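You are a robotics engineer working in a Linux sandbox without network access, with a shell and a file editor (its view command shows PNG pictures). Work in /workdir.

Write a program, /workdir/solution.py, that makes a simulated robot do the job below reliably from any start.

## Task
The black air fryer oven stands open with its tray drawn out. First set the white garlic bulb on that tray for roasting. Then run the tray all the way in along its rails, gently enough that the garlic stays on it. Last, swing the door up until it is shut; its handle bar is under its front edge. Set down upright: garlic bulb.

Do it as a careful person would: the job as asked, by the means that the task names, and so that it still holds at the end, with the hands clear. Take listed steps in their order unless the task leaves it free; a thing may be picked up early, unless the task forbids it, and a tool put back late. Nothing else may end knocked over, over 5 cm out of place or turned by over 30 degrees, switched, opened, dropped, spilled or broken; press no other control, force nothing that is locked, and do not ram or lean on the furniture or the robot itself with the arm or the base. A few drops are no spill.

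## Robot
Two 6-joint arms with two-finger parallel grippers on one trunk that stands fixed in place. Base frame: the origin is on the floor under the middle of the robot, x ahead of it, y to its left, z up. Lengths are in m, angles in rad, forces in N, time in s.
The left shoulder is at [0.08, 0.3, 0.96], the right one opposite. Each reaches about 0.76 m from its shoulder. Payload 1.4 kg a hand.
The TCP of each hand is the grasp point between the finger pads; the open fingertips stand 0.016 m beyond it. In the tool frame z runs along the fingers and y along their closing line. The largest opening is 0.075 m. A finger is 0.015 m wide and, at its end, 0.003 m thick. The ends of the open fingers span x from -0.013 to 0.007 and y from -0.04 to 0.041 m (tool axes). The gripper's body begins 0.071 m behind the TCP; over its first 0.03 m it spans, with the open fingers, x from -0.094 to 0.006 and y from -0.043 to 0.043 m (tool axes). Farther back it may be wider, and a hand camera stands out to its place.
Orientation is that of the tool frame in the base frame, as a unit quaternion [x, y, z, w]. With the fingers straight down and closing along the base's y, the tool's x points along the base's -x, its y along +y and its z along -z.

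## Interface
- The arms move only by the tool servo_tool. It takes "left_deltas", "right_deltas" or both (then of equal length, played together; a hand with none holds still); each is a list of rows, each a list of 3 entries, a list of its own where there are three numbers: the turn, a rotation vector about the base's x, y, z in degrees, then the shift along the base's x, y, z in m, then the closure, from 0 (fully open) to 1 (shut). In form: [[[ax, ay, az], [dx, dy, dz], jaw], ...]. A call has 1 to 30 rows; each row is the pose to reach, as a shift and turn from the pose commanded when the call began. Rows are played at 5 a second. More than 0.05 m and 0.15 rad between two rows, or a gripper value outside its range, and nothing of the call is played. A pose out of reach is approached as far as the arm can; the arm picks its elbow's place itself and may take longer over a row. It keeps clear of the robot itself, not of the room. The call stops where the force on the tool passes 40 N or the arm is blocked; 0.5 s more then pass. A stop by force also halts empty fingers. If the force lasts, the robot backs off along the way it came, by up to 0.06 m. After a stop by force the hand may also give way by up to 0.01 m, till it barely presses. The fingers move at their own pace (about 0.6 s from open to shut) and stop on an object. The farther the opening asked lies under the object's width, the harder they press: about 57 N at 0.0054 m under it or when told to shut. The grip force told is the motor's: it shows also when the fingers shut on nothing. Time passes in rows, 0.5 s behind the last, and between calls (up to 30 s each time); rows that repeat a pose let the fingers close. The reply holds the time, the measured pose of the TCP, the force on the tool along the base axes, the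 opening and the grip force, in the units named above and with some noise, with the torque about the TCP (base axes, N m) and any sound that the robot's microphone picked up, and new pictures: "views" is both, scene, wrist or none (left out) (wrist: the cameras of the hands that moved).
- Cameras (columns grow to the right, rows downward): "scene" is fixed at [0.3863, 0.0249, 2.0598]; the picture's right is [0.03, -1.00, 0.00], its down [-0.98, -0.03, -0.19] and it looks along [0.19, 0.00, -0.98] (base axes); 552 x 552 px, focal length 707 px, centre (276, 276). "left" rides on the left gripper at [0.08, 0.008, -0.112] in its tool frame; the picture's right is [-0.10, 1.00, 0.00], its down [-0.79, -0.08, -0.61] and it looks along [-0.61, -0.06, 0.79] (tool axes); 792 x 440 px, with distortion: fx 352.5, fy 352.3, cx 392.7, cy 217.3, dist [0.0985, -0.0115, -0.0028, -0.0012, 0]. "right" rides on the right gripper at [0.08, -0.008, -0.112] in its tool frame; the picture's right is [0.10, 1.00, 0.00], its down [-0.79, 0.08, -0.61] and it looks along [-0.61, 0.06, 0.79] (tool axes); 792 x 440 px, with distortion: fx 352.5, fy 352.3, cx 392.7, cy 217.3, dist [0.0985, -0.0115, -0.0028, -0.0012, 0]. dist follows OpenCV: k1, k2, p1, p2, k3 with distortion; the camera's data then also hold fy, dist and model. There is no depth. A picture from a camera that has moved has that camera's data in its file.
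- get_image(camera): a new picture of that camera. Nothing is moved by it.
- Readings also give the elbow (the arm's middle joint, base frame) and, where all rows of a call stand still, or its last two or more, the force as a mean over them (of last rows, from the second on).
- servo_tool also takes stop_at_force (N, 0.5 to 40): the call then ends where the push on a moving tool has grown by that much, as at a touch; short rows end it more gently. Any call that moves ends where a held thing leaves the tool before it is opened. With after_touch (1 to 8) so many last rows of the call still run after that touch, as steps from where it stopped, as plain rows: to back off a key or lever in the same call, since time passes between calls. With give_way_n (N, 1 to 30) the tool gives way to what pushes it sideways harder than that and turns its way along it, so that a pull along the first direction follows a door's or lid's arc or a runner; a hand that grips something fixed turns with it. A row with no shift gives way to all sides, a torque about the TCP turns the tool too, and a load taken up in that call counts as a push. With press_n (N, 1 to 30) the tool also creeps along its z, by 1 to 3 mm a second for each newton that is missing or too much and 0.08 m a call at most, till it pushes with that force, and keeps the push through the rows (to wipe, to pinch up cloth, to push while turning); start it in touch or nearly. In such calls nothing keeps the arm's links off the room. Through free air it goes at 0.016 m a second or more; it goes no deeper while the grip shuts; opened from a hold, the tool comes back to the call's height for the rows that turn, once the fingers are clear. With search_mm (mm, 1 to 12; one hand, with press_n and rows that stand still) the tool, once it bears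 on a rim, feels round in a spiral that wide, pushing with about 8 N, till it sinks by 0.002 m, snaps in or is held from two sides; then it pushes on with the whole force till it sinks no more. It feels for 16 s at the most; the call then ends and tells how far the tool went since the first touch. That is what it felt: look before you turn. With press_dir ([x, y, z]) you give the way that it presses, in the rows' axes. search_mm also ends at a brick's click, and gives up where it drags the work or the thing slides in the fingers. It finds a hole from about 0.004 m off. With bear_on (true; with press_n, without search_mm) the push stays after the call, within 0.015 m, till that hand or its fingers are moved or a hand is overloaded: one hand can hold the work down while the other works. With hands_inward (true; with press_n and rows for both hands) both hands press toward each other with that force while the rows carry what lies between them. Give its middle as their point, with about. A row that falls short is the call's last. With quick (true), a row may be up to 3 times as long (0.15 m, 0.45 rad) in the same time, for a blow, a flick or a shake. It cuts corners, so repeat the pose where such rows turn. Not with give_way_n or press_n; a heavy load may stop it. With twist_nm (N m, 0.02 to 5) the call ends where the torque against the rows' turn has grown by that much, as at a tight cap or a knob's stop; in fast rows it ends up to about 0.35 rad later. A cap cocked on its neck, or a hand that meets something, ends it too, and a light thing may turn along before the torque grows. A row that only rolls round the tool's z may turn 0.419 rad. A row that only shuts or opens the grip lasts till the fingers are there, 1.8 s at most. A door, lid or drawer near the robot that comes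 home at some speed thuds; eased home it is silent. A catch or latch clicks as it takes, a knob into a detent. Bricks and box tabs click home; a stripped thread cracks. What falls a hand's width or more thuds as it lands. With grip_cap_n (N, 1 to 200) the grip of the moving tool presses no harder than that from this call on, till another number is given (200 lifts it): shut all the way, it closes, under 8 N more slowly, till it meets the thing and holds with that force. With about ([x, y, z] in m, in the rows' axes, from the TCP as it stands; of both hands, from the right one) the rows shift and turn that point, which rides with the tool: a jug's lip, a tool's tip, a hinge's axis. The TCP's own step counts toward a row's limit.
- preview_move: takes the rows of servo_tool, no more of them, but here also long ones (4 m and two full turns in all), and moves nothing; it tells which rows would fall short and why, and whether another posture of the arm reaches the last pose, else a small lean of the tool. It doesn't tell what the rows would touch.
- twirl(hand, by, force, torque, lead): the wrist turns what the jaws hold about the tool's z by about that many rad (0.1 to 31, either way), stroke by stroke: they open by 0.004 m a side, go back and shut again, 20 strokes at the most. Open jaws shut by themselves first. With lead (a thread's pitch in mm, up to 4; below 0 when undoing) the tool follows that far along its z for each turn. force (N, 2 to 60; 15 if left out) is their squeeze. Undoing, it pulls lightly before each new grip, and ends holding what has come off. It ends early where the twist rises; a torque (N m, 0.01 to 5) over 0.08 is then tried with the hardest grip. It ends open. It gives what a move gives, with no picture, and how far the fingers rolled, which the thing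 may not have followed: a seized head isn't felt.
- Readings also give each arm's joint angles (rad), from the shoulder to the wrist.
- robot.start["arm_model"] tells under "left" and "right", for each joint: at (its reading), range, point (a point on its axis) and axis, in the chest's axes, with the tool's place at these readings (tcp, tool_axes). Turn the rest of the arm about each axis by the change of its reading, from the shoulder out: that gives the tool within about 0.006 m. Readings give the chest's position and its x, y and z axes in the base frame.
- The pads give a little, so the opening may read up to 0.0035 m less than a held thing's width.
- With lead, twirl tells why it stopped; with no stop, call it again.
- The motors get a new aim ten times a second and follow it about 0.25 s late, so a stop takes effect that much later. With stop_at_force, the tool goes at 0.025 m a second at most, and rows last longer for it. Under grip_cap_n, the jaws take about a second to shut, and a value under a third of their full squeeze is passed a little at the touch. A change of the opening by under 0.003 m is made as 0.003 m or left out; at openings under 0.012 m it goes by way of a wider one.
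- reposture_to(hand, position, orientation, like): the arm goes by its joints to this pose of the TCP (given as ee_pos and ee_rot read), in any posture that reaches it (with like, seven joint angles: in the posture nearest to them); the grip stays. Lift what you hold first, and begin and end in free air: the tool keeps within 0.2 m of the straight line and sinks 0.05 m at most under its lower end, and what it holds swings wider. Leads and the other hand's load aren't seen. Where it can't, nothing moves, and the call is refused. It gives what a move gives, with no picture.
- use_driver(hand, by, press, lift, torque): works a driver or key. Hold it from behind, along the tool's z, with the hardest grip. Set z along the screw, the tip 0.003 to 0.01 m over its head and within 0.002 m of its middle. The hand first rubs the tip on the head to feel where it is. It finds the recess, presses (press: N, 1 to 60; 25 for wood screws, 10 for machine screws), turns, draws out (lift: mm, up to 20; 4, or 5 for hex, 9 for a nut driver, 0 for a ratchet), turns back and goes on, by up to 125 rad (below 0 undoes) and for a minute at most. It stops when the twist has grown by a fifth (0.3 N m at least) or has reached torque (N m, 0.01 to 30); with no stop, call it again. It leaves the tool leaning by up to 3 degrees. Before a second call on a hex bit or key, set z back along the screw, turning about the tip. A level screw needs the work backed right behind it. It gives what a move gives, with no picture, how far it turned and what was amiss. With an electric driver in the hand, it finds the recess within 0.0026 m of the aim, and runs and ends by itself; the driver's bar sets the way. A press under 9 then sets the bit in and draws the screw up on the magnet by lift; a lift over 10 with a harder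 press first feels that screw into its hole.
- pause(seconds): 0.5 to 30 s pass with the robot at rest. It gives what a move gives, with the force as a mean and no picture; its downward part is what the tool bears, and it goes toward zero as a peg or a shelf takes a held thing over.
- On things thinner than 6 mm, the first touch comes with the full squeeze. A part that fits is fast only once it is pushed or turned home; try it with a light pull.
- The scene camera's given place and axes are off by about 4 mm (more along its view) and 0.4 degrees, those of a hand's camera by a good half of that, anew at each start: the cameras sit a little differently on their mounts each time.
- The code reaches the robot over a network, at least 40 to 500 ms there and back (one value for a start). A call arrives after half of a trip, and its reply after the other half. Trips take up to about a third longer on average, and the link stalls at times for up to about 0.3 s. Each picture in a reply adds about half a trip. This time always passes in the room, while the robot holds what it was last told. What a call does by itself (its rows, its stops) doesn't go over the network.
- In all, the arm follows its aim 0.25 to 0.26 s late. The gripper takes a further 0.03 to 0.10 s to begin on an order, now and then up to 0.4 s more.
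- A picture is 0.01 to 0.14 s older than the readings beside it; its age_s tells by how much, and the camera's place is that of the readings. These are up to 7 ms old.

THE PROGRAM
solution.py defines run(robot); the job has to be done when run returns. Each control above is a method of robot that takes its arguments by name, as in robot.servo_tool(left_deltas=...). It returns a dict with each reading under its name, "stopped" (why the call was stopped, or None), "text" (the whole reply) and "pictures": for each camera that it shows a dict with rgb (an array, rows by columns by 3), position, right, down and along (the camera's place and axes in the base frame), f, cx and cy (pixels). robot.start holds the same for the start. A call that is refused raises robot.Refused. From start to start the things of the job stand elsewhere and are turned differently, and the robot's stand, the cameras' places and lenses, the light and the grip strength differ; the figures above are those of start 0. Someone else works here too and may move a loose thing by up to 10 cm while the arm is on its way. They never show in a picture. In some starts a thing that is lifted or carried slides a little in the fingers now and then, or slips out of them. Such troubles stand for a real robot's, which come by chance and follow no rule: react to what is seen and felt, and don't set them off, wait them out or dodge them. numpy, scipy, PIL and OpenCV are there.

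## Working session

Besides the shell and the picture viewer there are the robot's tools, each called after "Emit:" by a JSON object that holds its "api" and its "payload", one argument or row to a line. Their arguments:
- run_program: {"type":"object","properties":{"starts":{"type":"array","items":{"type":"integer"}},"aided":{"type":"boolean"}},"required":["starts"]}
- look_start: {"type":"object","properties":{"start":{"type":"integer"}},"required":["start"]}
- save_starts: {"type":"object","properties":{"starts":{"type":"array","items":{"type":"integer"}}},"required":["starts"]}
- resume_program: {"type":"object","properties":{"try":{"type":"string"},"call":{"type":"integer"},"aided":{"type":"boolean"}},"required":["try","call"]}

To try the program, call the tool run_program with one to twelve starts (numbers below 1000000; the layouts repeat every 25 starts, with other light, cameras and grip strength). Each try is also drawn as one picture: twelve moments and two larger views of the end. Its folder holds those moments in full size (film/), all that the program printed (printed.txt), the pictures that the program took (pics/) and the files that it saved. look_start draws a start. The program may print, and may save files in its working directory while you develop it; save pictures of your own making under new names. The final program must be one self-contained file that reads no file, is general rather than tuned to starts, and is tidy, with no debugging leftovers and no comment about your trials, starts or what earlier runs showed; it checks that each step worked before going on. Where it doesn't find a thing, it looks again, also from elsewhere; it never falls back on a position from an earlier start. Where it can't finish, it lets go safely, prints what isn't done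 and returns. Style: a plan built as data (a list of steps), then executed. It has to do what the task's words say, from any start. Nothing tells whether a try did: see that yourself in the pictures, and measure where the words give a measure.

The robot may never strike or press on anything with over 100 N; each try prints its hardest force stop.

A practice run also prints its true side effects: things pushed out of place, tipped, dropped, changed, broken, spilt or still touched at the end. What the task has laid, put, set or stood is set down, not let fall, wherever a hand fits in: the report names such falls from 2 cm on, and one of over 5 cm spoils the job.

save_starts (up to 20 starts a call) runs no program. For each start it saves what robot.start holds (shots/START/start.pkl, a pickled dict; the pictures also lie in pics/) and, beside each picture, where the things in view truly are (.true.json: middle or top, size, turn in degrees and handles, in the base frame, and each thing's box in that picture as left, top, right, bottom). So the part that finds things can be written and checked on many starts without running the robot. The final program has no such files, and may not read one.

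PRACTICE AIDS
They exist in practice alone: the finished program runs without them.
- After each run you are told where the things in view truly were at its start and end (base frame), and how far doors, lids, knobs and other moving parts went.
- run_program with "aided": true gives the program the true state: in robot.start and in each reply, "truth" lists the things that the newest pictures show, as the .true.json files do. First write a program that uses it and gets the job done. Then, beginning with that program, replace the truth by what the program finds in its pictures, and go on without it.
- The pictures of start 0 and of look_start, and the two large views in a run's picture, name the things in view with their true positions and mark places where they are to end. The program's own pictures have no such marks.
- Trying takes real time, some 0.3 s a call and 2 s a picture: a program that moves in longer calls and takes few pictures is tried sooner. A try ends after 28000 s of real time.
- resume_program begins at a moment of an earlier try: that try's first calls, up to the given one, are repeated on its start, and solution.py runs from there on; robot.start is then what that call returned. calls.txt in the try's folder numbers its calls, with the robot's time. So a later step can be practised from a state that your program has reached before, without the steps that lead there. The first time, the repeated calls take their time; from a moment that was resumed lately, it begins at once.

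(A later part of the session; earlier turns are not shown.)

View /workdir/pics/z.png

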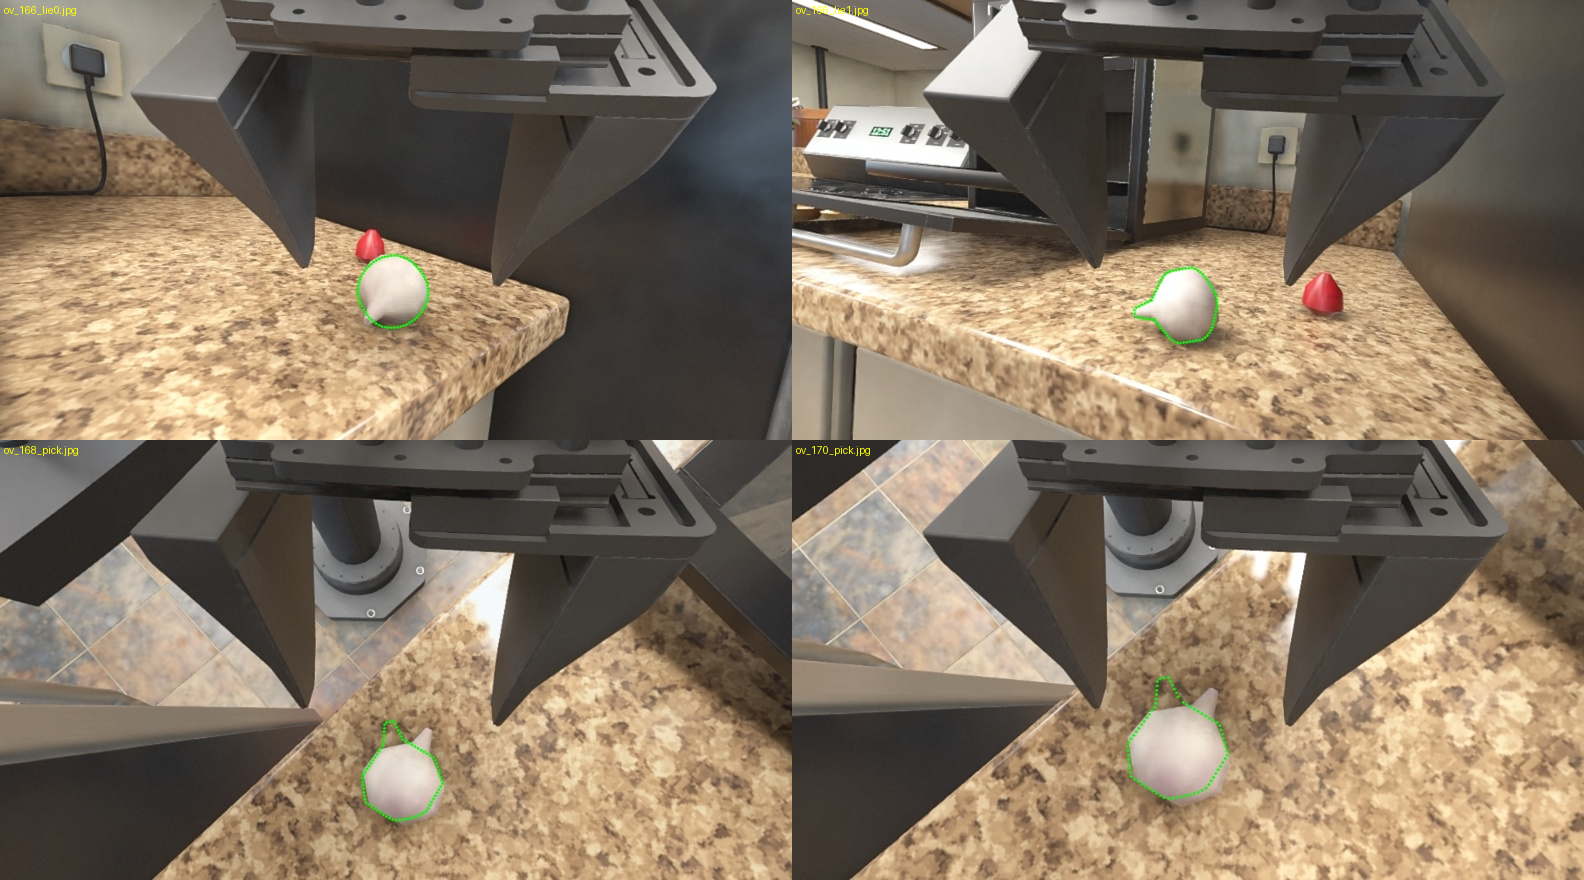

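```bash
cd /workdir/dev; wc -l *.py; cat build.py; cat p1_base.py
```

```text
     8 build.py
     8 c1.py
    27 c2.py
    10 c3.py
     9 c4.py
    17 c5.py
    10 c6.py
    36 c7.py
    10 crop.py
    50 dbg.py
    16 e1.py
    24 e2.py
    65 e3.py
    72 e4.py
    30 e5.py
    32 kin.py
     6 lay.py
     7 lg.py
    18 lg2.py
    17 lg3.py
    29 lib0.py
    14 mont.py
   154 p1_base.py
   328 p2_vision.py
   179 p3_hand.py
   174 p4_plan.py
   273 p5_old.py
   322 p5_steps.py
    17 t1.py
    25 t2.py
    37 t3.py
     7 t4.py
    24 t5.py
    27 t6.py
    12 t7.py
     7 t8.py
     9 t9.py
    30 tv.py
    39 vis0.py
  2179 total
import sys,re
# build.py [final] parts...
args=sys.argv[1:];final=args[:1]==['final'];args=args[final:]
parts=args or ['p1_base.py','p2_vision.py','p3_hand.py','p4_plan.py','p5_steps.py']
s=''.join(open('/workdir/dev/'+p).read().rstrip()+'\n\n\n' for p in parts).rstrip()+'\n'
if final: s=''.join(l for l in s.splitlines(True) if not l.rstrip().endswith('#dbg'))
else: s+=open('/workdir/dev/dbg.py').read()
open('/workdir/solution.py','w').write(s);compile(s,'s','exec');print(len(s.splitlines()),'lines')
"""Set the garlic on the air fryer's tray, run the tray in and shut the door.

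The scene camera gives the layout. The hands are read several degrees and
millimetres off, so before each fine move a hand's own camera corrects it: its
turn from the kitchen's straight edges, its place from the outline of the oven
or of the garlic.
"""
from collections import namedtuple
from dataclasses import dataclass, field
from itertools import product

import cv2
import numpy as np
from scipy import ndimage
from scipy.optimize import least_squares, minimize
from scipy.spatial.transform import Rotation

X, Y, Z = np.eye(3)

# Sizes of the things (m). Oven axes: from the counter under the middle of the
# hinge, x into the oven, y to the left, z up.
COUNTER_Z, COUNTER_EDGE, COUNTER_END = 0.914, -0.299, -0.56
HINGE_Z = 0.020
DOOR_OPEN = np.radians(81.8)
DOOR_LENGTH, DOOR_HALF_WIDTH = 0.254, 0.174
DOOR_INNER, DOOR_OUTER = -0.003, 0.008
WINDOW_TOP, WINDOW_HALF_WIDTH = 0.224, 0.144
BAR_ALONG, BAR_OUT, BAR_HALF_LENGTH, BAR_RADIUS = 0.2363, 0.043, 0.0995, 0.0065
TRAY_FRONT, TRAY_DEPTH, TRAY_HALF_WIDTH, TRAY_TRAVEL = -0.148, 0.243, 0.1525, 0.17
TRAY_BOTTOM, TRAY_FLOOR, TRAY_RIM = 0.076, 0.079, 0.094
OVEN_DEPTH, OVEN_HALF_WIDTH, OVEN_HEIGHT = 0.33, 0.182, 0.39
GARLIC_RINGS = np.array([[0.012, 0.0], [0.025, 0.013], [0.024, 0.028],
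                         [0.0065, 0.044], [0.003, 0.057]])
GARLIC_WAIST = 0.021
GARLIC_TILTS = (60, 90, 123)  # degrees from upright at which its shape lets it lie

FULL_OPENING = 0.075
GRIP_FORCE = 20
CAMERA = np.array([0.08, 0.0, -0.112])

# The edges of a finger that its camera sees, in tool axes, y from the pad's face.
FINGER_LINES = ([[0.0037, 0.0047, 0.018], [0.0037, 0.0076, -0.002], [0.0037, 0.019, -0.032],
                 [0.0037, 0.026, -0.049], [0.0037, 0.025, -0.058]],
                [[-0.0113, 0.0, 0.01], [-0.0382, 0.0, -0.03]])


Pose = namedtuple("Pose", "position axes")
Bulb = namedtuple("Bulb", "waist axis match", defaults=(Z, 0.0))


class Trouble(Exception):
    """A step that cannot be completed."""


def unit(v):
    return v / np.linalg.norm(v, axis=-1, keepdims=True)


def dot(a, b):
    return (a * b).sum(-1)


def turn(vector):
    return Rotation.from_rotvec(vector).as_matrix()


def turn_vector(matrix):
    return Rotation.from_matrix(matrix).as_rotvec()


def grid(*axes):
    return np.stack(np.meshgrid(*axes, indexing="ij"), -1).reshape(-1, len(axes))


def span(limit, step):
    return step * np.arange(-round(limit / step), round(limit / step) + 1)


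def heading(v):
    return np.degrees(np.arctan2(v[1], v[0]))


def attitude(yaw, pitch, roll=0.0):
    """Tool axes for fingers that point along yaw and down by pitch (degrees)."""
    angles = np.stack(np.broadcast_arrays(yaw, pitch, roll), -1)
    return Rotation.from_euler("ZYX", angles, degrees=True).as_matrix() @ np.array([-Z, Y, X]).T


def tipped_axis(way, tilt):
    """The axis of a garlic that is tilted toward this heading (degrees)."""
    return attitude(way, tilt - 90)[..., 2]


def tilt_of(axis):
    return np.degrees(np.arccos(np.clip(axis[..., 2], -1, 1)))


def waist_height(tilt):
    """How high the middle of a garlic's waist lies when it rests tilted so (degrees)."""
    radii, heights = GARLIC_RINGS.T
    return max(radii * np.sin(np.radians(tilt)) - (heights - GARLIC_WAIST) * np.cos(np.radians(tilt)))


def finger_shape(side, opening):
    """Corners of one finger, in tool axes."""
    return np.array([[x, side * (opening / 2 + t), z]
                     for z, back, thickness in ((0.016, 0.005, 0.004), (0.0, 0.018, 0.007), (-0.05, 0.052, 0.026),
                                                (-0.068, 0.052, 0.025))
                     for x in (0.005, -back) for t in (0.0, thickness)])


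@dataclass
class Oven:
    origin: np.ndarray
    yaw: float = 0.0
    door: float = DOOR_OPEN
    tray_in: float = 0.0

    @property
    def axes(self):
        return turn(self.yaw * Z)

    def world(self, points):
        return self.origin + np.asarray(points, float) @ self.axes.T

    def local(self, points):
        return (np.asarray(points, float) - self.origin) @ self.axes

    def on_door(self, along, y, out, angle=None):
        """The point so far up the door from its hinge and out from its plane."""
        angle = self.door if angle is None else angle
        s, c = np.sin(angle), np.cos(angle)
        return self.world([-along * s - out * c, y, HINGE_Z + along * c - out * s])

    def on_tray(self, back, y, z):
        """The point so far behind the tray's front rim."""
        return self.world([TRAY_FRONT + self.tray_in + back, y, z])

    def floor_at(self, point):
        """The height of what lies under a point: the tray, the open door or the counter."""
        x, y, _ = self.local(point)
        if 0 < x - TRAY_FRONT - self.tray_in < TRAY_DEPTH and abs(y) < TRAY_HALF_WIDTH:
            return COUNTER_Z + TRAY_FLOOR
        if -DOOR_LENGTH < x < 0 and abs(y) < DOOR_HALF_WIDTH:
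            return self.on_door(-x, y, DOOR_INNER)[2]
        return COUNTER_Z

    def resting(self, eye, seen):
        """Where on a line of sight the waist of a garlic rests."""
        points = (eye + (seen - eye) * (COUNTER_Z + GARLIC_WAIST + height - eye[2]) / (seen[2] - eye[2])
                  for height in np.linspace(TRAY_FLOOR, 0, 80))
        return next(point for point in points if point[2] - GARLIC_WAIST < self.floor_at(point) + 1e-4)
```

```bash
cd /workdir/dev; cat p2_vision.py
```

```text
# ---------------------------------------------------------------- pictures

def sample(image, pixels):
    return ndimage.map_coordinates(image, [pixels[..., 1], pixels[..., 0]], order=1)


def gradient(image, blur):
    return [ndimage.gaussian_filter(image, blur, order=order) * blur for order in ((0, 1), (1, 0))]


def whiteness(rgb):
    """High on the garlic; low on the yellow stone and on everything dark."""
    return rgb[..., 2] - 0.55 * rgb[..., 1]


def yellowness(rgb):
    return np.log((rgb[..., 1] + 8) / (rgb[..., 2] + 8))


def redness(rgb):
    return np.log((rgb[..., 0] + 8) / (rgb[..., 1] + 8))


class View:
    """A picture with its camera."""

    def __init__(self, picture):
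        self.rgb = np.asarray(picture["rgb"], np.float32)
        self.grey = np.log(self.rgb.mean(2) + 20)
        self.eye = np.array(picture["position"], float)
        axes = np.array([picture[key] for key in ("right", "down", "along")]).T
        self.axes = Rotation.from_matrix(axes).as_matrix()
        self.focal = np.array([picture["f"], picture.get("fy", picture["f"])])
        self.centre = np.array([picture["cx"], picture["cy"]])
        self.lens = np.array(picture.get("dist", np.zeros(5)), float)
        self.free = np.ones(self.grey.shape, np.float32)

    def project(self, points):
        local = (np.asarray(points) - self.eye) @ self.axes
        depth = np.maximum(local[..., 2], 1e-3)
        x, y = local[..., 0] / depth, local[..., 1] / depth
        r = np.minimum(x * x + y * y, 3.0)
        k1, k2, p1, p2, k3 = self.lens
        gain = 1 + r * (k1 + r * (k2 + r * k3))
        bent = [x * gain + 2 * p1 * x * y + p2 * (r + 2 * x * x),
                y * gain + 2 * p2 * x * y + p1 * (r + 2 * y * y)]
        return np.stack(bent, -1) * self.focal + self.centre

    def rays(self, pixels):
        flat = (np.reshape(pixels, (-1, 1, 2)) - self.centre) / self.focal
        flat = cv2.undistortPoints(flat, np.eye(3), self.lens).reshape(-1, 2)
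        return unit(np.c_[flat, np.ones(len(flat))]) @ self.axes.T

    def hide(self, points, margin=9):
        """Leave the convex outline of these points out of all fits."""
        pixels = np.clip(self.project(points), -5000, 5000).astype(np.int32)
        outline = cv2.convexHull(pixels)
        cv2.fillConvexPoly(self.free, outline, 0.0)
        cv2.polylines(self.free, [outline], True, 0.0, 2 * margin)

    def move(self, rotation, about, shift):
        self.axes = rotation @ self.axes
        self.eye = about + rotation @ (self.eye - about) + shift


class Plan:
    """The scene picture redrawn from straight above, true to scale at one height."""
    STEP = 0.002

    def __init__(self, view, height):
        self.xs = np.arange(0.3, 1.05, self.STEP)
        self.ys = np.arange(-0.7, 0.65, self.STEP)
        self.points = grid(self.xs, self.ys, [height]).reshape(len(self.xs), -1, 3)
        pixels = view.project(self.points).astype(np.float32)
        self.rgb = cv2.remap(view.rgb, pixels, None, cv2.INTER_LINEAR, borderMode=cv2.BORDER_REPLICATE)
        self.seen = sample(view.free, pixels) > 0.5


def edge_pieces(view, edges):
    """Straight edges (end, end, weight) cut into the pieces that the picture shows, six points each."""
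    points, tangents, weights = [], [], []
    for a, b, weight in edges:
        pieces = max(1, round(np.linalg.norm(b - a) / 0.03))
        for piece in a + (np.arange(6 * pieces) + 0.5).reshape(-1, 6, 1) / (6 * pieces) * (b - a):
            pixels = view.project(piece)
            if sample(view.free, pixels).min() > 0.5:
                points.append(piece)
                tangents.append(unit(view.project(piece + 1e-3 * unit(b - a)) - pixels))
                weights.append(weight / pieces)
    return np.array(points), np.array(tangents), np.array(weights)


def align_edges(view, edges, reach, step):
    """The shift, within reach, that lays the edges on the picture, and how well they then match."""
    points, tangents, weights = edge_pieces(view, edges)
    shift, limits = np.zeros(3), np.asarray(reach, float)
    if len(points) < 4:
        return shift, 0.0
    pixels_per_metre = view.focal[0] / np.linalg.norm(points - view.eye, axis=-1).mean()
    for _ in range(3):
        du, dv = (slope * view.free for slope in gradient(view.grey, max(1.0, 0.7 * step * pixels_per_metre)))
        shifts = shift + grid(*[span(limit, step) for limit in limits])
        pixels = view.project(points + shifts[:, None, None])
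        across = sample(du, pixels) * tangents[..., 1] - sample(dv, pixels) * tangents[..., 0]
        match = np.abs((across / (np.abs(across) + 0.06)).mean(2)) @ weights / weights.sum()
        best = np.argmax(match - 0.03 * (shifts ** 2).sum(1) / np.max(reach) ** 2)
        shift, limits, step = shifts[best], 1.6 * step * (limits > 0), 0.4 * step
    return shift, match[best]


def finger_edges(opening):
    """The edges of both fingers that their own camera sees, in tool axes."""
    edges = []
    for side in (-1, 1):
        for line in FINGER_LINES:
            points = (np.array(line) + opening / 2 * Y) * [1, side, 1]
            edges += [(a, b, 1.0) for a, b in zip(points, points[1:])]
    return edges


def tube_edges(a, b, radius, eye, weight):
    side = radius * unit(np.cross(b - a, a - eye))
    return [(a + side, b + side, weight), (a - side, b - side, weight)]


def handle_edges(oven, eye):
    ends = (-BAR_HALF_LENGTH, BAR_HALF_LENGTH)
    edges = tube_edges(*(oven.on_door(BAR_ALONG, 0.85 * y, BAR_OUT) for y in ends), BAR_RADIUS, eye, 2.0)
    for y in ends:
        post = (oven.on_door(BAR_ALONG, y, out) for out in (DOOR_OUTER + 0.006, BAR_OUT - 0.008))
        edges += tube_edges(*post, BAR_RADIUS, eye, 1.0)
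    return edges


def door_end_edges(oven, eye):
    corners = [oven.on_door(DOOR_LENGTH, side * DOOR_HALF_WIDTH, out)
               for side, out in ((-1, DOOR_INNER), (1, DOOR_INNER), (1, DOOR_OUTER), (-1, DOOR_OUTER))]
    return [(corners[i - 1], corners[i], weight) for i, weight in enumerate((0.5, 1.5, 0.5, 1.5))]


def tray_front_edges(oven, eye):
    corners = [oven.on_tray(0.005, side * TRAY_HALF_WIDTH, z)
               for side, z in ((-1, TRAY_RIM), (1, TRAY_RIM), (1, TRAY_BOTTOM), (-1, TRAY_BOTTOM))]
    return [(corners[i - 1], corners[i], weight) for i, weight in enumerate((0.5, 1.0, 0.5, 1.0))]


def door_plan_edges(oven):
    """The edges of the open door and of its window that show from above."""
    def at(along, y):
        return oven.on_door(along, y, DOOR_INNER)
    edges = []
    for top, half in ((DOOR_LENGTH, DOOR_HALF_WIDTH), (WINDOW_TOP, WINDOW_HALF_WIDTH)):
        edges.append((at(top, -half), at(top, half), 2.0))
        edges += [(at(0.15, y), at(top, y), 1.0) for y in (-half, half)]
    return edges


def find_oven(view):
    """The open oven in the scene picture, or None."""
    plan = Plan(view, COUNTER_Z + 0.055)
    red = ndimage.uniform_filter(plan.rgb[..., 0], 3)
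    dark = np.clip(0.65 - red / np.percentile(red[plan.seen], 75), -0.3, 0.3)
    dark = (dark * plan.seen)[::2, ::2].astype(np.float32)
    offsets = grid(span(0.3, 2 * plan.STEP), span(0.3, 2 * plan.STEP), [0.0])
    side = round(np.sqrt(len(offsets)))
    candidates = []
    for yaw in np.radians(span(24, 3)):
        x, y, _ = (offsets @ turn(yaw * Z)).T
        x, y = x + DOOR_LENGTH * np.sin(DOOR_OPEN), np.abs(y) - DOOR_HALF_WIDTH
        depth = np.minimum(x, -y)
        kernel = (np.sign(depth) * (np.abs(depth) < 0.028) * (x < 0.2)).reshape(side, side)
        match = cv2.filter2D(dark, -1, kernel.astype(np.float32), borderType=cv2.BORDER_CONSTANT)
        x, y, _ = plan.points[::2, ::2][np.unravel_index(match.argmax(), match.shape)]
        candidates.append((match.max(), yaw, np.array([x, y, COUNTER_Z])))
    _, rough_yaw, origin = max(candidates, key=lambda c: c[0])
    front = Oven(origin, rough_yaw).world(-0.22 * X)
    best, best_match = None, 0.2
    for yaw in rough_yaw + np.radians(span(4, 0.5)):
        oven = Oven(front + 0.22 * turn(yaw * Z) @ X, yaw)
        shift, match = align_edges(view, door_plan_edges(oven), (0.016, 0.016, 0), 0.002)
        if match > best_match:
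            best, best_match = Oven(oven.origin + shift, yaw), match
    return best


def room_tilt(view, room, guess, doubt):
    """The turn that lays the picture's straight lines along the room's axes."""
    grey = (255 * (view.rgb.mean(2) / 255) ** 0.7).astype(np.uint8)
    lines = cv2.createLineSegmentDetector().detect(grey)[0]
    if lines is None:
        return guess
    a, b = lines.reshape(-1, 2, 2).astype(float).transpose(1, 0, 2)
    length = np.linalg.norm(b - a, axis=1)
    keep = (length > 22) & (sample(view.free, (3 * a + b) / 4) * sample(view.free, (a + 3 * b) / 4) > 0.5)
    if keep.sum() < 6:
        return guess
    normals = unit(np.cross(view.rays(a[keep]), view.rays(b[keep])))
    weight = np.minimum(length[keep], 100) / 50

    def misfit(vectors):
        return np.abs(normals @ np.swapaxes(turn(vectors), -1, -2) @ room).min(-1)

    offsets = grid(*[span(2.5 * doubt, doubt / 3)] * 3)
    votes = np.exp(-(misfit(guess + offsets) / 0.015) ** 2) @ weight
    best = guess + offsets[np.argmax(votes - 0.5 * (offsets ** 2).sum(1) / doubt ** 2)]
    for width in (0.02, 0.01):
        def residuals(v):
            return np.r_[np.sqrt(weight) * np.tanh(misfit(v) / width), 0.5 * (v - guess) / doubt]
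        best = least_squares(residuals, best).x
    return best


def garlic_outline(view, waist, axis):
    """Points along the garlic's outline in the picture, with their outward normals."""
    u = unit(np.cross(axis, [0.3, 0.9, 0.1]))
    angles = np.linspace(0, 2 * np.pi, 24, endpoint=False)
    circle = np.outer(np.cos(angles), u) + np.outer(np.sin(angles), np.cross(axis, u))
    radii, heights = GARLIC_RINGS.T[:, :, None, None]
    rings = view.project(waist + radii * circle + (heights - GARLIC_WAIST) * axis).astype(np.float32)
    body, stem = (cv2.convexHull(part.reshape(-1, 2)).reshape(-1, 2) for part in (rings[:4], rings[3:]))
    spacing = cv2.arcLength(body, True) / 70
    points, normals = [], []
    for hull, other in ((body, stem), (stem, body)):
        sides = np.roll(hull, -1, 0) - hull
        ends = np.cumsum(np.linalg.norm(sides, axis=1))
        walked = np.arange(spacing / 2, ends[-1], spacing)
        index = np.searchsorted(ends, walked)
        along = unit(sides[index])
        on_hull = hull[index] + sides[index] - along * (ends[index] - walked)[:, None]
        outward = along[:, ::-1] * [1, -1]
        outer = [cv2.pointPolygonTest(other, tuple(p), False) < 0 for p in (on_hull + outward).tolist()]
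        points.append(on_hull[outer])
        normals.append(outward[outer])
    return np.concatenate(points), np.concatenate(normals)


def outline_matcher(view, blur):
    """Rates outlines by how much paler than stone, or lighter than shade, they are inside."""
    hidden = ndimage.binary_dilation(ndimage.uniform_filter(redness(view.rgb), 3) > 0.8, iterations=4)
    slopes = [gradient(image, blur) for image in (yellowness(view.rgb), -np.log(view.rgb[..., 2] + 10))]

    def match(points, normals):
        yellower, darker = (sample(du, points) * normals[:, 0] + sample(dv, points) * normals[:, 1]
                            for du, dv in slopes)
        step = np.maximum(yellower, 0.2 * darker - 0.01 * blur) * (1 - sample(hidden.view(np.uint8), points))
        return (step / (np.abs(step) + 0.035)).mean(-1)
    return match


def place_outlines(view, near, reach, axes):
    """For each way that the garlic might lie, about where near a place it best fits the picture."""
    matcher = outline_matcher(view, 2.5)
    distance = np.linalg.norm(near - view.eye)
    middle = view.project(near)
    slides = grid(*[span(reach / distance * view.focal[0], 3.0)] * 2)
    scales = np.exp(span(min(reach / distance, 0.2), 0.05))
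    bulbs = []
    for axis in axes:
        points, normals = garlic_outline(view, near, axis)
        match = np.array([matcher(middle + scale * (points[::2] - middle) + slides[:, None], normals[::2])
                          for scale in scales])
        scale, slide = np.unravel_index(match.argmax(), match.shape)
        waist = view.eye + view.rays(middle + slides[slide])[0] * distance / scales[scale]
        bulbs.append(Bulb(waist, axis, match.max()))
    return bulbs


def polish(view, bulbs):
    """These poses of the garlic, each shifted till its outline fits best."""
    matcher = outline_matcher(view, 1.5)
    polished = []
    for bulb in bulbs:
        result = minimize(lambda shift: -matcher(*garlic_outline(view, bulb.waist + 0.002 * shift, bulb.axis)),
                          np.zeros(3), method="Nelder-Mead",
                          options={"initial_simplex": np.eye(4, 3), "xatol": 0.1, "fatol": 2e-3, "maxfev": 80})
        polished.append(Bulb(bulb.waist + 0.002 * result.x, bulb.axis, -result.fun))
    return polished


def fit_garlic(view, expected, reach):
    """The garlic in a picture, within reach of where it is expected."""
    return polish(view, place_outlines(view, expected.waist, reach, [expected.axis]))[0]


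def fit_lie(views, near, reach):
    """How the garlic lies, from two pictures taken from different sides."""
    axes = np.vstack([Z, tipped_axis(*grid(np.arange(0, 360, 10), GARLIC_TILTS).T)])
    rough = [place_outlines(view, near, reach, axes) for view in views]
    ranked = np.argsort([-sum(bulb.match for bulb in bulbs) for bulbs in zip(*rough)])
    fits = [polish(view, [bulbs[i] for i in {0, *ranked[:12]}]) for view, bulbs in zip(views, rough)]
    lies = [Bulb((a.waist + b.waist) / 2, a.axis, np.sqrt(max(a.match * b.match, 0))) for a, b in zip(*fits)]
    note('lies', [(int(tilt_of(b.axis).round()), int(heading(b.axis).round()), round(float(b.match), 3)) for b in sorted(lies, key=lambda b: -b.match)[:7] + lies[:1]])  #dbg
    return max(lies, key=lambda bulb: bulb.match + 0.015 * (bulb.axis[2] == 1))


def find_garlic(view, oven):
    """The garlic, seen from above on the oven or on the counter to its right, or None."""
    plan = Plan(view, COUNTER_Z + GARLIC_WAIST)
    offsets = grid(span(0.04, plan.STEP), span(0.04, plan.STEP))
    radius, angle = np.hypot(*offsets.T), np.arctan2(*offsets.T)
    side = round(np.sqrt(len(offsets)))

    def mean(image, where):
        return cv2.filter2D(image, -1, (where / where.sum()).reshape(side, side).astype(np.float32))

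    white, yellow = whiteness(plan.rgb), yellowness(plan.rgb)
    contrasts = []
    for direction in np.radians(np.arange(0, 360, 45)):
        sector = np.cos(angle - direction) > np.cos(np.pi / 8)
        contrasts.append(mean(white, sector & (radius > 0.006) & (radius < 0.022))
                         - mean(white, sector & (radius > 0.03) & (radius < 0.04)))
    pale = np.clip((np.percentile(yellow[plan.seen], 75) - mean(yellow, radius < 0.02)) / 0.15, 0, 1)
    x, y, _ = np.moveaxis(oven.local(plan.points), -1, 0)
    allowed = plan.seen & (y < DOOR_HALF_WIDTH) & (x > -0.32) & ((x < 0.1) | (y < -0.25))
    match = np.sort(contrasts, 0)[1:5].mean(0) / np.percentile(plan.rgb[plan.seen][:, 1], 75) * pale * allowed
    if match.max() < 0.12:
        return None
    rough = plan.points[np.unravel_index(match.argmax(), match.shape)]
    found = fit_garlic(view, Bulb(oven.resting(view.eye, rough)), 0.01)
    return found._replace(waist=oven.resting(view.eye, found.waist))


def find_berries(view):
    """Where red fruit lies on the counter."""
    plan = Plan(view, COUNTER_Z + 0.018)
    red = ndimage.binary_opening((redness(plan.rgb) > 0.9) & plan.seen, iterations=3)
    labels, count = ndimage.label(red)
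    return [plan.points[labels == label].mean(0) for label in range(1, count + 1)]
```

```bash
cd /workdir/dev; cat p3_hand.py p4_plan.py
```

```text
# ---------------------------------------------------------------- hands

def block(low, high, count):
    return grid(*[np.linspace(*limits, n) for *limits, n in zip(low, high, count)])


def hand_shape(opening):
    """Points on the fingers, the gripper's body, the camera and the wrist, in tool axes."""
    fingers = np.concatenate([finger_shape(side, opening).reshape(4, 4, 3) for side in (-1, 1)], 1)
    return np.concatenate([fingers.reshape(-1, 3), (fingers[1] + fingers[2]) / 2,
                           block((-0.094, -0.043, -0.1), (0.006, 0.043, -0.071), (3, 4, 2)),
                           block((0.03, 0, -0.115), (0.06, 0, -0.115), (2, 1, 1)),
                           block((0.08, -0.02, -0.126), (0.106, 0.02, -0.108), (2, 3, 2)),
                           block((-0.085, -0.04, -0.26), (0.0, 0.04, -0.13), (2, 3, 5))])


def posture_axes(angles):
    """The tool's axes at the arm's angles that Hand.posture gives."""
    way, forearm, bend, swing, roll = np.moveaxis(angles, -1, 0)
    wrist = Rotation.from_euler("YZX", np.stack([forearm + bend, swing, roll], -1), degrees=True).as_matrix()
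    return turn(np.radians(way)[..., None] * Z) @ wrist @ attitude(0, 0)


class Hand:
    """One arm, moved in the scene camera's frame with the errors of its readings taken out."""
    WRIST = np.array([-0.044, 0.0, -0.166])
    WRIST_LINK = 0.074
    LIMITS = np.array([[-140, -180, -69, -72, -114], [140, 180, 98, 72, 114]])

    def __init__(self, robot, name):
        self.robot, self.name, self.reply = robot, name, robot.start
        self.aim = self.reading
        self.closure = 0.0
        self.tilt, self.offset, self.doubt = np.zeros(3), np.zeros(3), np.radians(3.5)
        joints = np.array(robot.start["arm_model"][name]["point"]) + robot.start["chest position"]
        self.column = np.r_[joints[0, :2], joints[1, 2]]
        self.shoulder_out = np.linalg.norm(joints[1] - self.column)
        self.length = np.linalg.norm(joints[3] - joints[1]) + np.linalg.norm(joints[4] - joints[3])
        view = View(robot.start["pictures"][name])
        view.move(self.aim.axes.T, self.aim.position, -self.aim.position)
        self.mount = -align_edges(view, finger_edges(self.opening), (0.007, 0.007, 0.009), 0.001)[0]

    @property
    def reading(self):
        return Pose(np.array(self.reply[f"{self.name}_ee_pos"]),
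                    Rotation.from_quat(self.reply[f"{self.name}_ee_rot"]).as_matrix())

    @property
    def axes(self):
        return turn(self.tilt) @ self.reading.axes

    @property
    def position(self):
        return self.reading.position + self.offset + (self.reading.axes - self.axes) @ self.WRIST

    @property
    def pose(self):
        return Pose(self.position, self.axes)

    @property
    def lag(self):
        return self.aim.position - self.reading.position

    @property
    def opening(self):
        return self.reply[f"{self.name}_gripper_width"]

    def as_read(self, position, axes):
        read_axes = turn(-self.tilt) @ axes
        return Pose(position - self.offset - (read_axes - axes) @ self.WRIST, read_axes)

    def posture(self, position, axes):
        """How much farther the arm could stretch at these commands, and its angles in degrees:
        its heading, the forearm's pitch, and the wrist's bend, swing and roll."""
        wrist = position + axes @ self.WRIST - self.column
        outward = unit(wrist * [1, 1, 0])
        side, fingers = np.cross(Z, outward), axes[..., 2]
        link = unit(fingers - side * dot(side, fingers)[..., None])
        under = np.cross(side, link)
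        arm = wrist - self.WRIST_LINK * link - self.shoulder_out * outward
        stretch = np.linalg.norm(arm, axis=-1)
        forearm = np.arccos(np.minimum(stretch / self.length, 1)) - np.arcsin(arm[..., 2] / stretch)
        angles = [np.arctan2(outward[..., 1], outward[..., 0]), forearm,
                  np.arctan2(-link[..., 2], dot(link, outward)) - forearm, np.arcsin(dot(side, fingers)),
                  np.arctan2(-dot(axes[..., 1], under), dot(axes[..., 0], under))]
        return self.length - stretch, np.degrees(np.stack(angles, -1))

    def spare_reach(self, position, axes):
        """How much farther the arm could stretch at these poses; far below zero where the wrist can't bend so."""
        spare, angles = self.posture(*self.as_read(position, axes))
        return np.where(((self.LIMITS[0] < angles) & (angles < self.LIMITS[1])).all(-1), spare, -1.0)

    def within_reach(self, aim):
        position, axes = aim
        for _ in range(6):
            spare, angles = self.posture(position, axes)
            axes = posture_axes((angles + np.clip(angles, *self.LIMITS)) / 2)
            position = position - max(0.004 - spare, 0) * unit((position - self.column) * [1, 1, 0])
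        return Pose(position, axes)

    def play(self, aims, **options):
        """Command these poses, one a row. True if the arm got through them."""
        aims = self.path(map(self.within_reach, aims), 0.24, 0.72)
        for first in range(0, len(aims), 30):
            part = aims[first:first + 30]
            rows = [[np.degrees(turn_vector(aim.axes @ self.aim.axes.T)).tolist(),
                     (aim.position - self.aim.position).tolist(), self.closure] for aim in part]
            self.reply = self.robot.servo_tool(**{f"{self.name}_deltas": rows}, **options)
            self.aim = part[-1]
            if self.reply["stopped"] or "out of reach" in self.reply["text"]:
                self.aim = self.reading
                return False
        return True

    def path(self, goals, speed, turn_speed=0.6):
        """Commands, five a second, that lead through these goals."""
        aims, start = [], self.aim
        for goal in goals:
            shift, twist = goal.position - start.position, turn_vector(goal.axes @ start.axes.T)
            rows = int(np.ceil(max(5 * np.linalg.norm(shift) / speed, 5 * np.linalg.norm(twist) / turn_speed, 1)))
            aims += [Pose(start.position + part * shift, turn(part * twist) @ start.axes)
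                     for part in np.arange(1, rows + 1) / rows]
            start = goal
        return aims

    def go(self, *poses, speed=0.15, **options):
        """Move through poses in straight lines."""
        return self.play(self.path([self.as_read(*pose) for pose in poses], speed), **options)

    def nudge(self, shift, twist=np.zeros(3), speed=0.05, **options):
        """Move on from the commanded pose, keeping the lead that overcomes the joints' friction."""
        goal = Pose(self.aim.position + shift, turn(twist) @ self.aim.axes)
        return self.play(self.path([goal], speed), **options)

    def ease(self, position, axes, within=0.003):
        """Bring the tool itself, which trails its command, to a pose close by.

        It closes in from one side, since the joints stick when they have to turn back.
        """
        for _ in range(4):
            shift, twist = position - self.position, turn_vector(axes @ self.axes.T)
            distance = np.linalg.norm(shift)
            if distance < within or np.linalg.norm(self.lag) > 0.02:
                break
            if distance > 0.015:
                self.nudge(shift * (1 - 0.007 / distance), twist)
            else:
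                self.nudge(shift, twist * (np.linalg.norm(twist) > 0.06))

    def grip(self, opening, force=GRIP_FORCE, rows=3):
        """Move the fingers, evenly over some rows."""
        for closure in np.linspace(self.closure, 1 - opening / FULL_OPENING, rows + 1)[1:]:
            self.closure = float(closure)
            self.play([self.aim], grip_cap_n=force)

    def hide_in(self, view):
        """Leave the whole arm out of the scene picture's fits."""
        shape = self.position + hand_shape(self.opening) @ self.axes.T
        for part in (shape[:40], shape[40:64], shape[64:78], shape[78:]):
            view.hide(part, 4)
        wrist = self.position + self.axes @ self.WRIST
        view.hide(np.concatenate([end + block([-0.04] * 3, [0.04] * 3, [2] * 3)
                                  for end in (wrist, self.reply[f"{self.name}_elbow"])]), 4)

    def look(self, room=None):
        """A picture by the hand's camera. Given the room's axes, it corrects the hand's turn."""
        self.play([self.aim], views="wrist")
        position, axes = self.reading
        view = View(self.reply["pictures"][self.name])
        view.move(np.eye(3), position, axes @ self.mount)
        for part in (finger_shape(-1, self.opening), finger_shape(1, self.opening),
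                     block((-0.09, -0.05, -0.1), (0.006, 0.05, -0.062), (2, 2, 2))):
            view.hide(position + part @ axes.T, 5)
        if room is not None:
            self.tilt, self.doubt = room_tilt(view, room, self.tilt, self.doubt), np.radians(2)
        view.move(turn(self.tilt), position, self.position - position)
        return view


# ---------------------------------------------------------------- planning

PUT_PITCHES = np.r_[0:24:4.0, 24:46:2.0, 46:90:4.0]
PICK_PITCHES = np.r_[24:46:2.0, 46:134:4.0]
# Where the garlic's waist may lie in the hand. The shallower holds let the camera
# clear the counter with a flatter hand, which reaches farther.
HOLDS = np.array([[-0.002, 0, 0.005], [0.003, 0, 0.008], [0.006, 0, 0.011]])
# Moves are rated by the room (m) that they leave, less prices for what else is wrong with them.
AMPLE, SCANT = 0.014, 0.006

Spot = namedtuple("Spot", "floor axis price")
Carry = namedtuple("Carry", "merit room hand hold pick_axes goal put_axes")


def box_distance(coordinates, low, high):
    beyond = [np.maximum(a - values, values - b) for values, a, b in zip(coordinates, low, high)]
    return np.sqrt(sum(np.maximum(part, 0) ** 2 for part in beyond)) + np.minimum(np.maximum.reduce(beyond), 0)


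def standoff(axes):
    """From a grasp back to the place where the hand waits and looks."""
    fingers = axes[..., 2]
    return -0.1 * unit(np.concatenate([fingers[..., :2], np.minimum(fingers[..., 2:], -0.6)], -1))


def merit_of(room):
    return room + 3 * np.minimum(room - SCANT, 0)


def cheapest(spots, least_price):
    spots = sorted(spots, key=lambda spot: spot.price)[:8]
    return [spot._replace(price=least_price + spot.price - spots[0].price) for spot in spots]


@dataclass
class Kitchen:
    """What has been seen, and the room that it leaves for a hand."""
    oven: Oven = None
    garlic: Bulb = None
    berries: list = field(default_factory=list)

    def clearance(self, points):
        """How far points are from the things around; floors may be passed more closely."""
        oven = self.oven
        x, y, z = np.ascontiguousarray(np.moveaxis(oven.local(points), -1, 0), np.float32)
        both_sides = (x, np.abs(y), z)
        sin, cos = float(np.sin(oven.door)), float(np.cos(oven.door))
        by_door = ((z - HINGE_Z) * cos - x * sin, np.abs(y), (HINGE_Z - z) * sin - x * cos)
        front = TRAY_FRONT + oven.tray_in
        back, side = front + TRAY_DEPTH, TRAY_HALF_WIDTH
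        distances = [
            box_distance((x, z), (COUNTER_EDGE, -9), (9, 0)) + 0.006,
            box_distance(both_sides, (front, -9, 0.03), (back, side, TRAY_FLOOR)) + 0.006,
            box_distance(both_sides, (front, -9, 0.03), (front + 0.01, side, TRAY_RIM)),
            box_distance(both_sides, (front, side - 0.01, 0.03), (back, side, TRAY_RIM)),
            box_distance(by_door, (0, -9, DOOR_INNER), (DOOR_LENGTH, DOOR_HALF_WIDTH, DOOR_OUTER + 0.008)),
            box_distance(by_door, (0, -9, 0), (DOOR_LENGTH, BAR_HALF_LENGTH + 0.01, 0.06)),
            box_distance(both_sides, (0, -9, -9), (OVEN_DEPTH, OVEN_HALF_WIDTH, OVEN_HEIGHT)),
            y - COUNTER_END]
        distances += [np.sqrt((x - a) ** 2 + (y - b) ** 2 + (z - c) ** 2) - 0.024
                      for a, b, c in map(oven.local, self.berries)]
        return np.minimum.reduce(distances)

    def room(self, hand, position, axes):
        """The least of the clearance and the spare reach on the way into these grasps, up to AMPLE."""
        room = np.minimum(0.7 * hand.spare_reach(position, axes), AMPLE)
        for part in (0, 0.25, 0.5):
            open_ = room > -0.01
            points = ((position + part * standoff(axes))[open_][:, None]
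                      + hand_shape(FULL_OPENING) @ np.swapaxes(axes[open_], -1, -2))
            room[open_] = np.minimum(room[open_], self.clearance(points).min(-1, initial=AMPLE))
        return room

    def grasps(self, hand, waist, pitches, yaws, holds=HOLDS):
        """Tool axes at these pitches and yaws off the arm's heading; for each hold, their room and merit."""
        pitch, yaw = grid(pitches, yaws).T
        axes = attitude(heading(waist - hand.column) + yaw, pitch)
        room = np.array([self.room(hand, waist - axes @ hold, axes) for hold in holds])
        return axes, room, merit_of(room) - 2e-5 * (np.abs(yaw) + np.abs(pitch - 42))

    def tray_spots(self):
        return [Spot(self.oven.on_tray(back, y, TRAY_FLOOR), Z, 0.03 * np.hypot(back - 0.1, 0.5 * y))
                for back, y in product((0.052, 0.065, 0.08, 0.095), span(0.1, 0.05))]

    def counter_floors(self):
        """The free places on the counter beside the door, a safe way from its edge."""
        around = 0.035 * attitude(np.arange(0, 360, 30), 0)[..., 2] + 0.035 * Z
        floors = self.oven.world(grid(COUNTER_EDGE + np.arange(0.07, 0.14, 0.02), np.arange(-0.45, -0.24, 0.02), [0]))
        return [floor for floor in floors if self.clearance(floor + around).min() > 0.02]

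    def relay_spots(self, left):
        """Where the left hand, which reaches the tray best, can take over the upright garlic."""
        spots = []
        for floor in self.counter_floors():
            merit = self.grasps(left, floor + GARLIC_WAIST * Z, [34, 40], span(36, 12), HOLDS[:1])[2]
            spots.append(Spot(floor, Z, -merit.reshape(2, -1).max(1).mean() - 0.03 * self.oven.local(floor)[0]))
        return cheapest(spots, 0.008)

    def righting_spots(self, right):
        """Where and how a tipped garlic has to lie for the right hand to reach over it and turn it upright."""
        spots = []
        for floor, side in product(self.counter_floors(), (-1, 1)):
            yaws = side * np.array([104, 110, 116])
            merit = self.grasps(right, floor + GARLIC_WAIST * Z, [110, 118, 126], yaws, HOLDS[:1])[2]
            axis = tipped_axis(heading(floor - right.column) + yaws[1], tilt_of(self.garlic.axis))
            spots.append(Spot(floor, axis, -np.maximum(merit, -0.02).mean()))
        return cheapest(spots, 0.02)

    def best_carry(self, hand, spots):
        """The grasp and the spot that leave the most room, and the garlic most nearly as it is wanted there."""
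        best = Carry(-np.inf, -np.inf, hand, *[None] * 4)
        pick_axes, pick_room, pick_merit = self.grasps(hand, self.garlic.waist, PICK_PITCHES, span(128, 8))
        held = self.garlic.axis @ pick_axes
        pick_merit = pick_merit - 0.006 * held[:, 1] ** 2 - 0.003 * np.arange(len(HOLDS))[:, None]
        picks = np.flatnonzero(pick_room.max(0) > -0.03)
        for floor, axis, price in spots if len(picks) else ():
            yaws = span(45, 9) if axis is Z else span(96, 8)
            put_axes, put_room, put_merit = self.grasps(hand, floor + GARLIC_WAIST * Z, PUT_PITCHES, yaws)
            lies = np.einsum("jab,ib->ija", put_axes, held[picks])
            lean = np.abs(tilt_of(lies) - tilt_of(axis))
            astray = np.degrees(np.arccos(np.clip(lies @ axis, -1, 1)))
            wrong = 2e-4 * (astray + lean) + 0.004 * np.maximum(lean - 18, 0) + price + AMPLE
            merit = pick_merit[:, picks, None] + put_merit[:, None] - wrong
            hold, pick, put = np.unravel_index(merit.argmax(), merit.shape)
            if merit.max() > best.merit:
                goal = Bulb(floor + waist_height(tilt_of(lies[pick, put])) * Z, lies[pick, put])
                best = Carry(merit.max(), min(pick_room[hold, picks[pick]], put_room[hold, put]),
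                             hand, HOLDS[hold], pick_axes[picks[pick]], goal, put_axes[put])
        return best

    def next_carry(self, hands, left, right):
        """Onto the tray if that can be done well at once; else a step toward it, on the counter."""
        def best(spots):
            return max((self.best_carry(hand, spots) for hand in hands), key=lambda carry: carry.merit)

        relays = self.relay_spots(left)
        if tilt_of(self.garlic.axis) > 30:
            carries = [best(relays), best(self.righting_spots(right))]
        else:
            carries = [best(self.tray_spots())]
            if all(np.linalg.norm((spot.floor - self.garlic.waist)[:2]) > 0.02 for spot in relays[:2]):
                carries.append(best(relays))
        return max(carries, key=lambda carry: carry.merit)

    def lookouts(self, hand):
        """How well the hand's camera can see the garlic from two sides, and the two poses for that."""
        waist = self.garlic.waist
        yaws = heading(waist - hand.column) + span(80, 8)
        axes = attitude(yaws, 45)
        positions = waist + 0.06 * Z - 0.11 * attitude(yaws, 0)[..., 2]
        shape = positions[:, None] + hand_shape(FULL_OPENING) @ np.swapaxes(axes, -1, -2)
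        sight_lines = np.linspace(waist, positions + axes @ CAMERA, 12)[3:]
        usable = np.flatnonzero((hand.spare_reach(positions, axes) > 0.01) & (self.clearance(shape).min(1) > 0.02)
                                & (self.clearance(sight_lines).min(0) > 0.015))
        pairs = [(-abs(yaws[b] - yaws[a] - 104) - 0.1 * abs(a + b + 1 - len(yaws)), a, b)
                 for a, b in product(usable, usable) if a <= b]
        merit, *pair = max(pairs, default=[-np.inf])
        return merit, [Pose(positions[i], axes[i]) for i in pair]

    def way(self, hand, start, goal, margin, held=None):
        """Poses from start to goal, lifted as far as the things on the way need."""
        positions = np.linspace(start.position, goal.position, 13)
        axes = posture_axes(np.linspace(hand.posture(*start)[1], hand.posture(*goal)[1], len(positions)))
        shape = hand_shape(hand.opening)
        if held:
            shape = np.concatenate([shape, held.waist + 0.025 * unit(grid(*[[-1, 0.01, 1]] * 3))])
        shape = shape @ np.swapaxes(axes, -1, -2)
        rises = np.arange(0, 0.13, 0.005)
        gaps = np.array([self.clearance((positions + rise * Z)[:, None] + shape).min(1) for rise in rises])
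        rise = rises[(np.minimum(gaps, margin) - 0.01 * rises[:, None]).argmax(0)]
        heights = positions[:, 2] + rise
        needed = ndimage.maximum_filter(np.where(rise > 0, heights, 0), 5)
        positions[:, 2] = np.maximum(heights, needed)
        return list(map(Pose, positions, axes))
```

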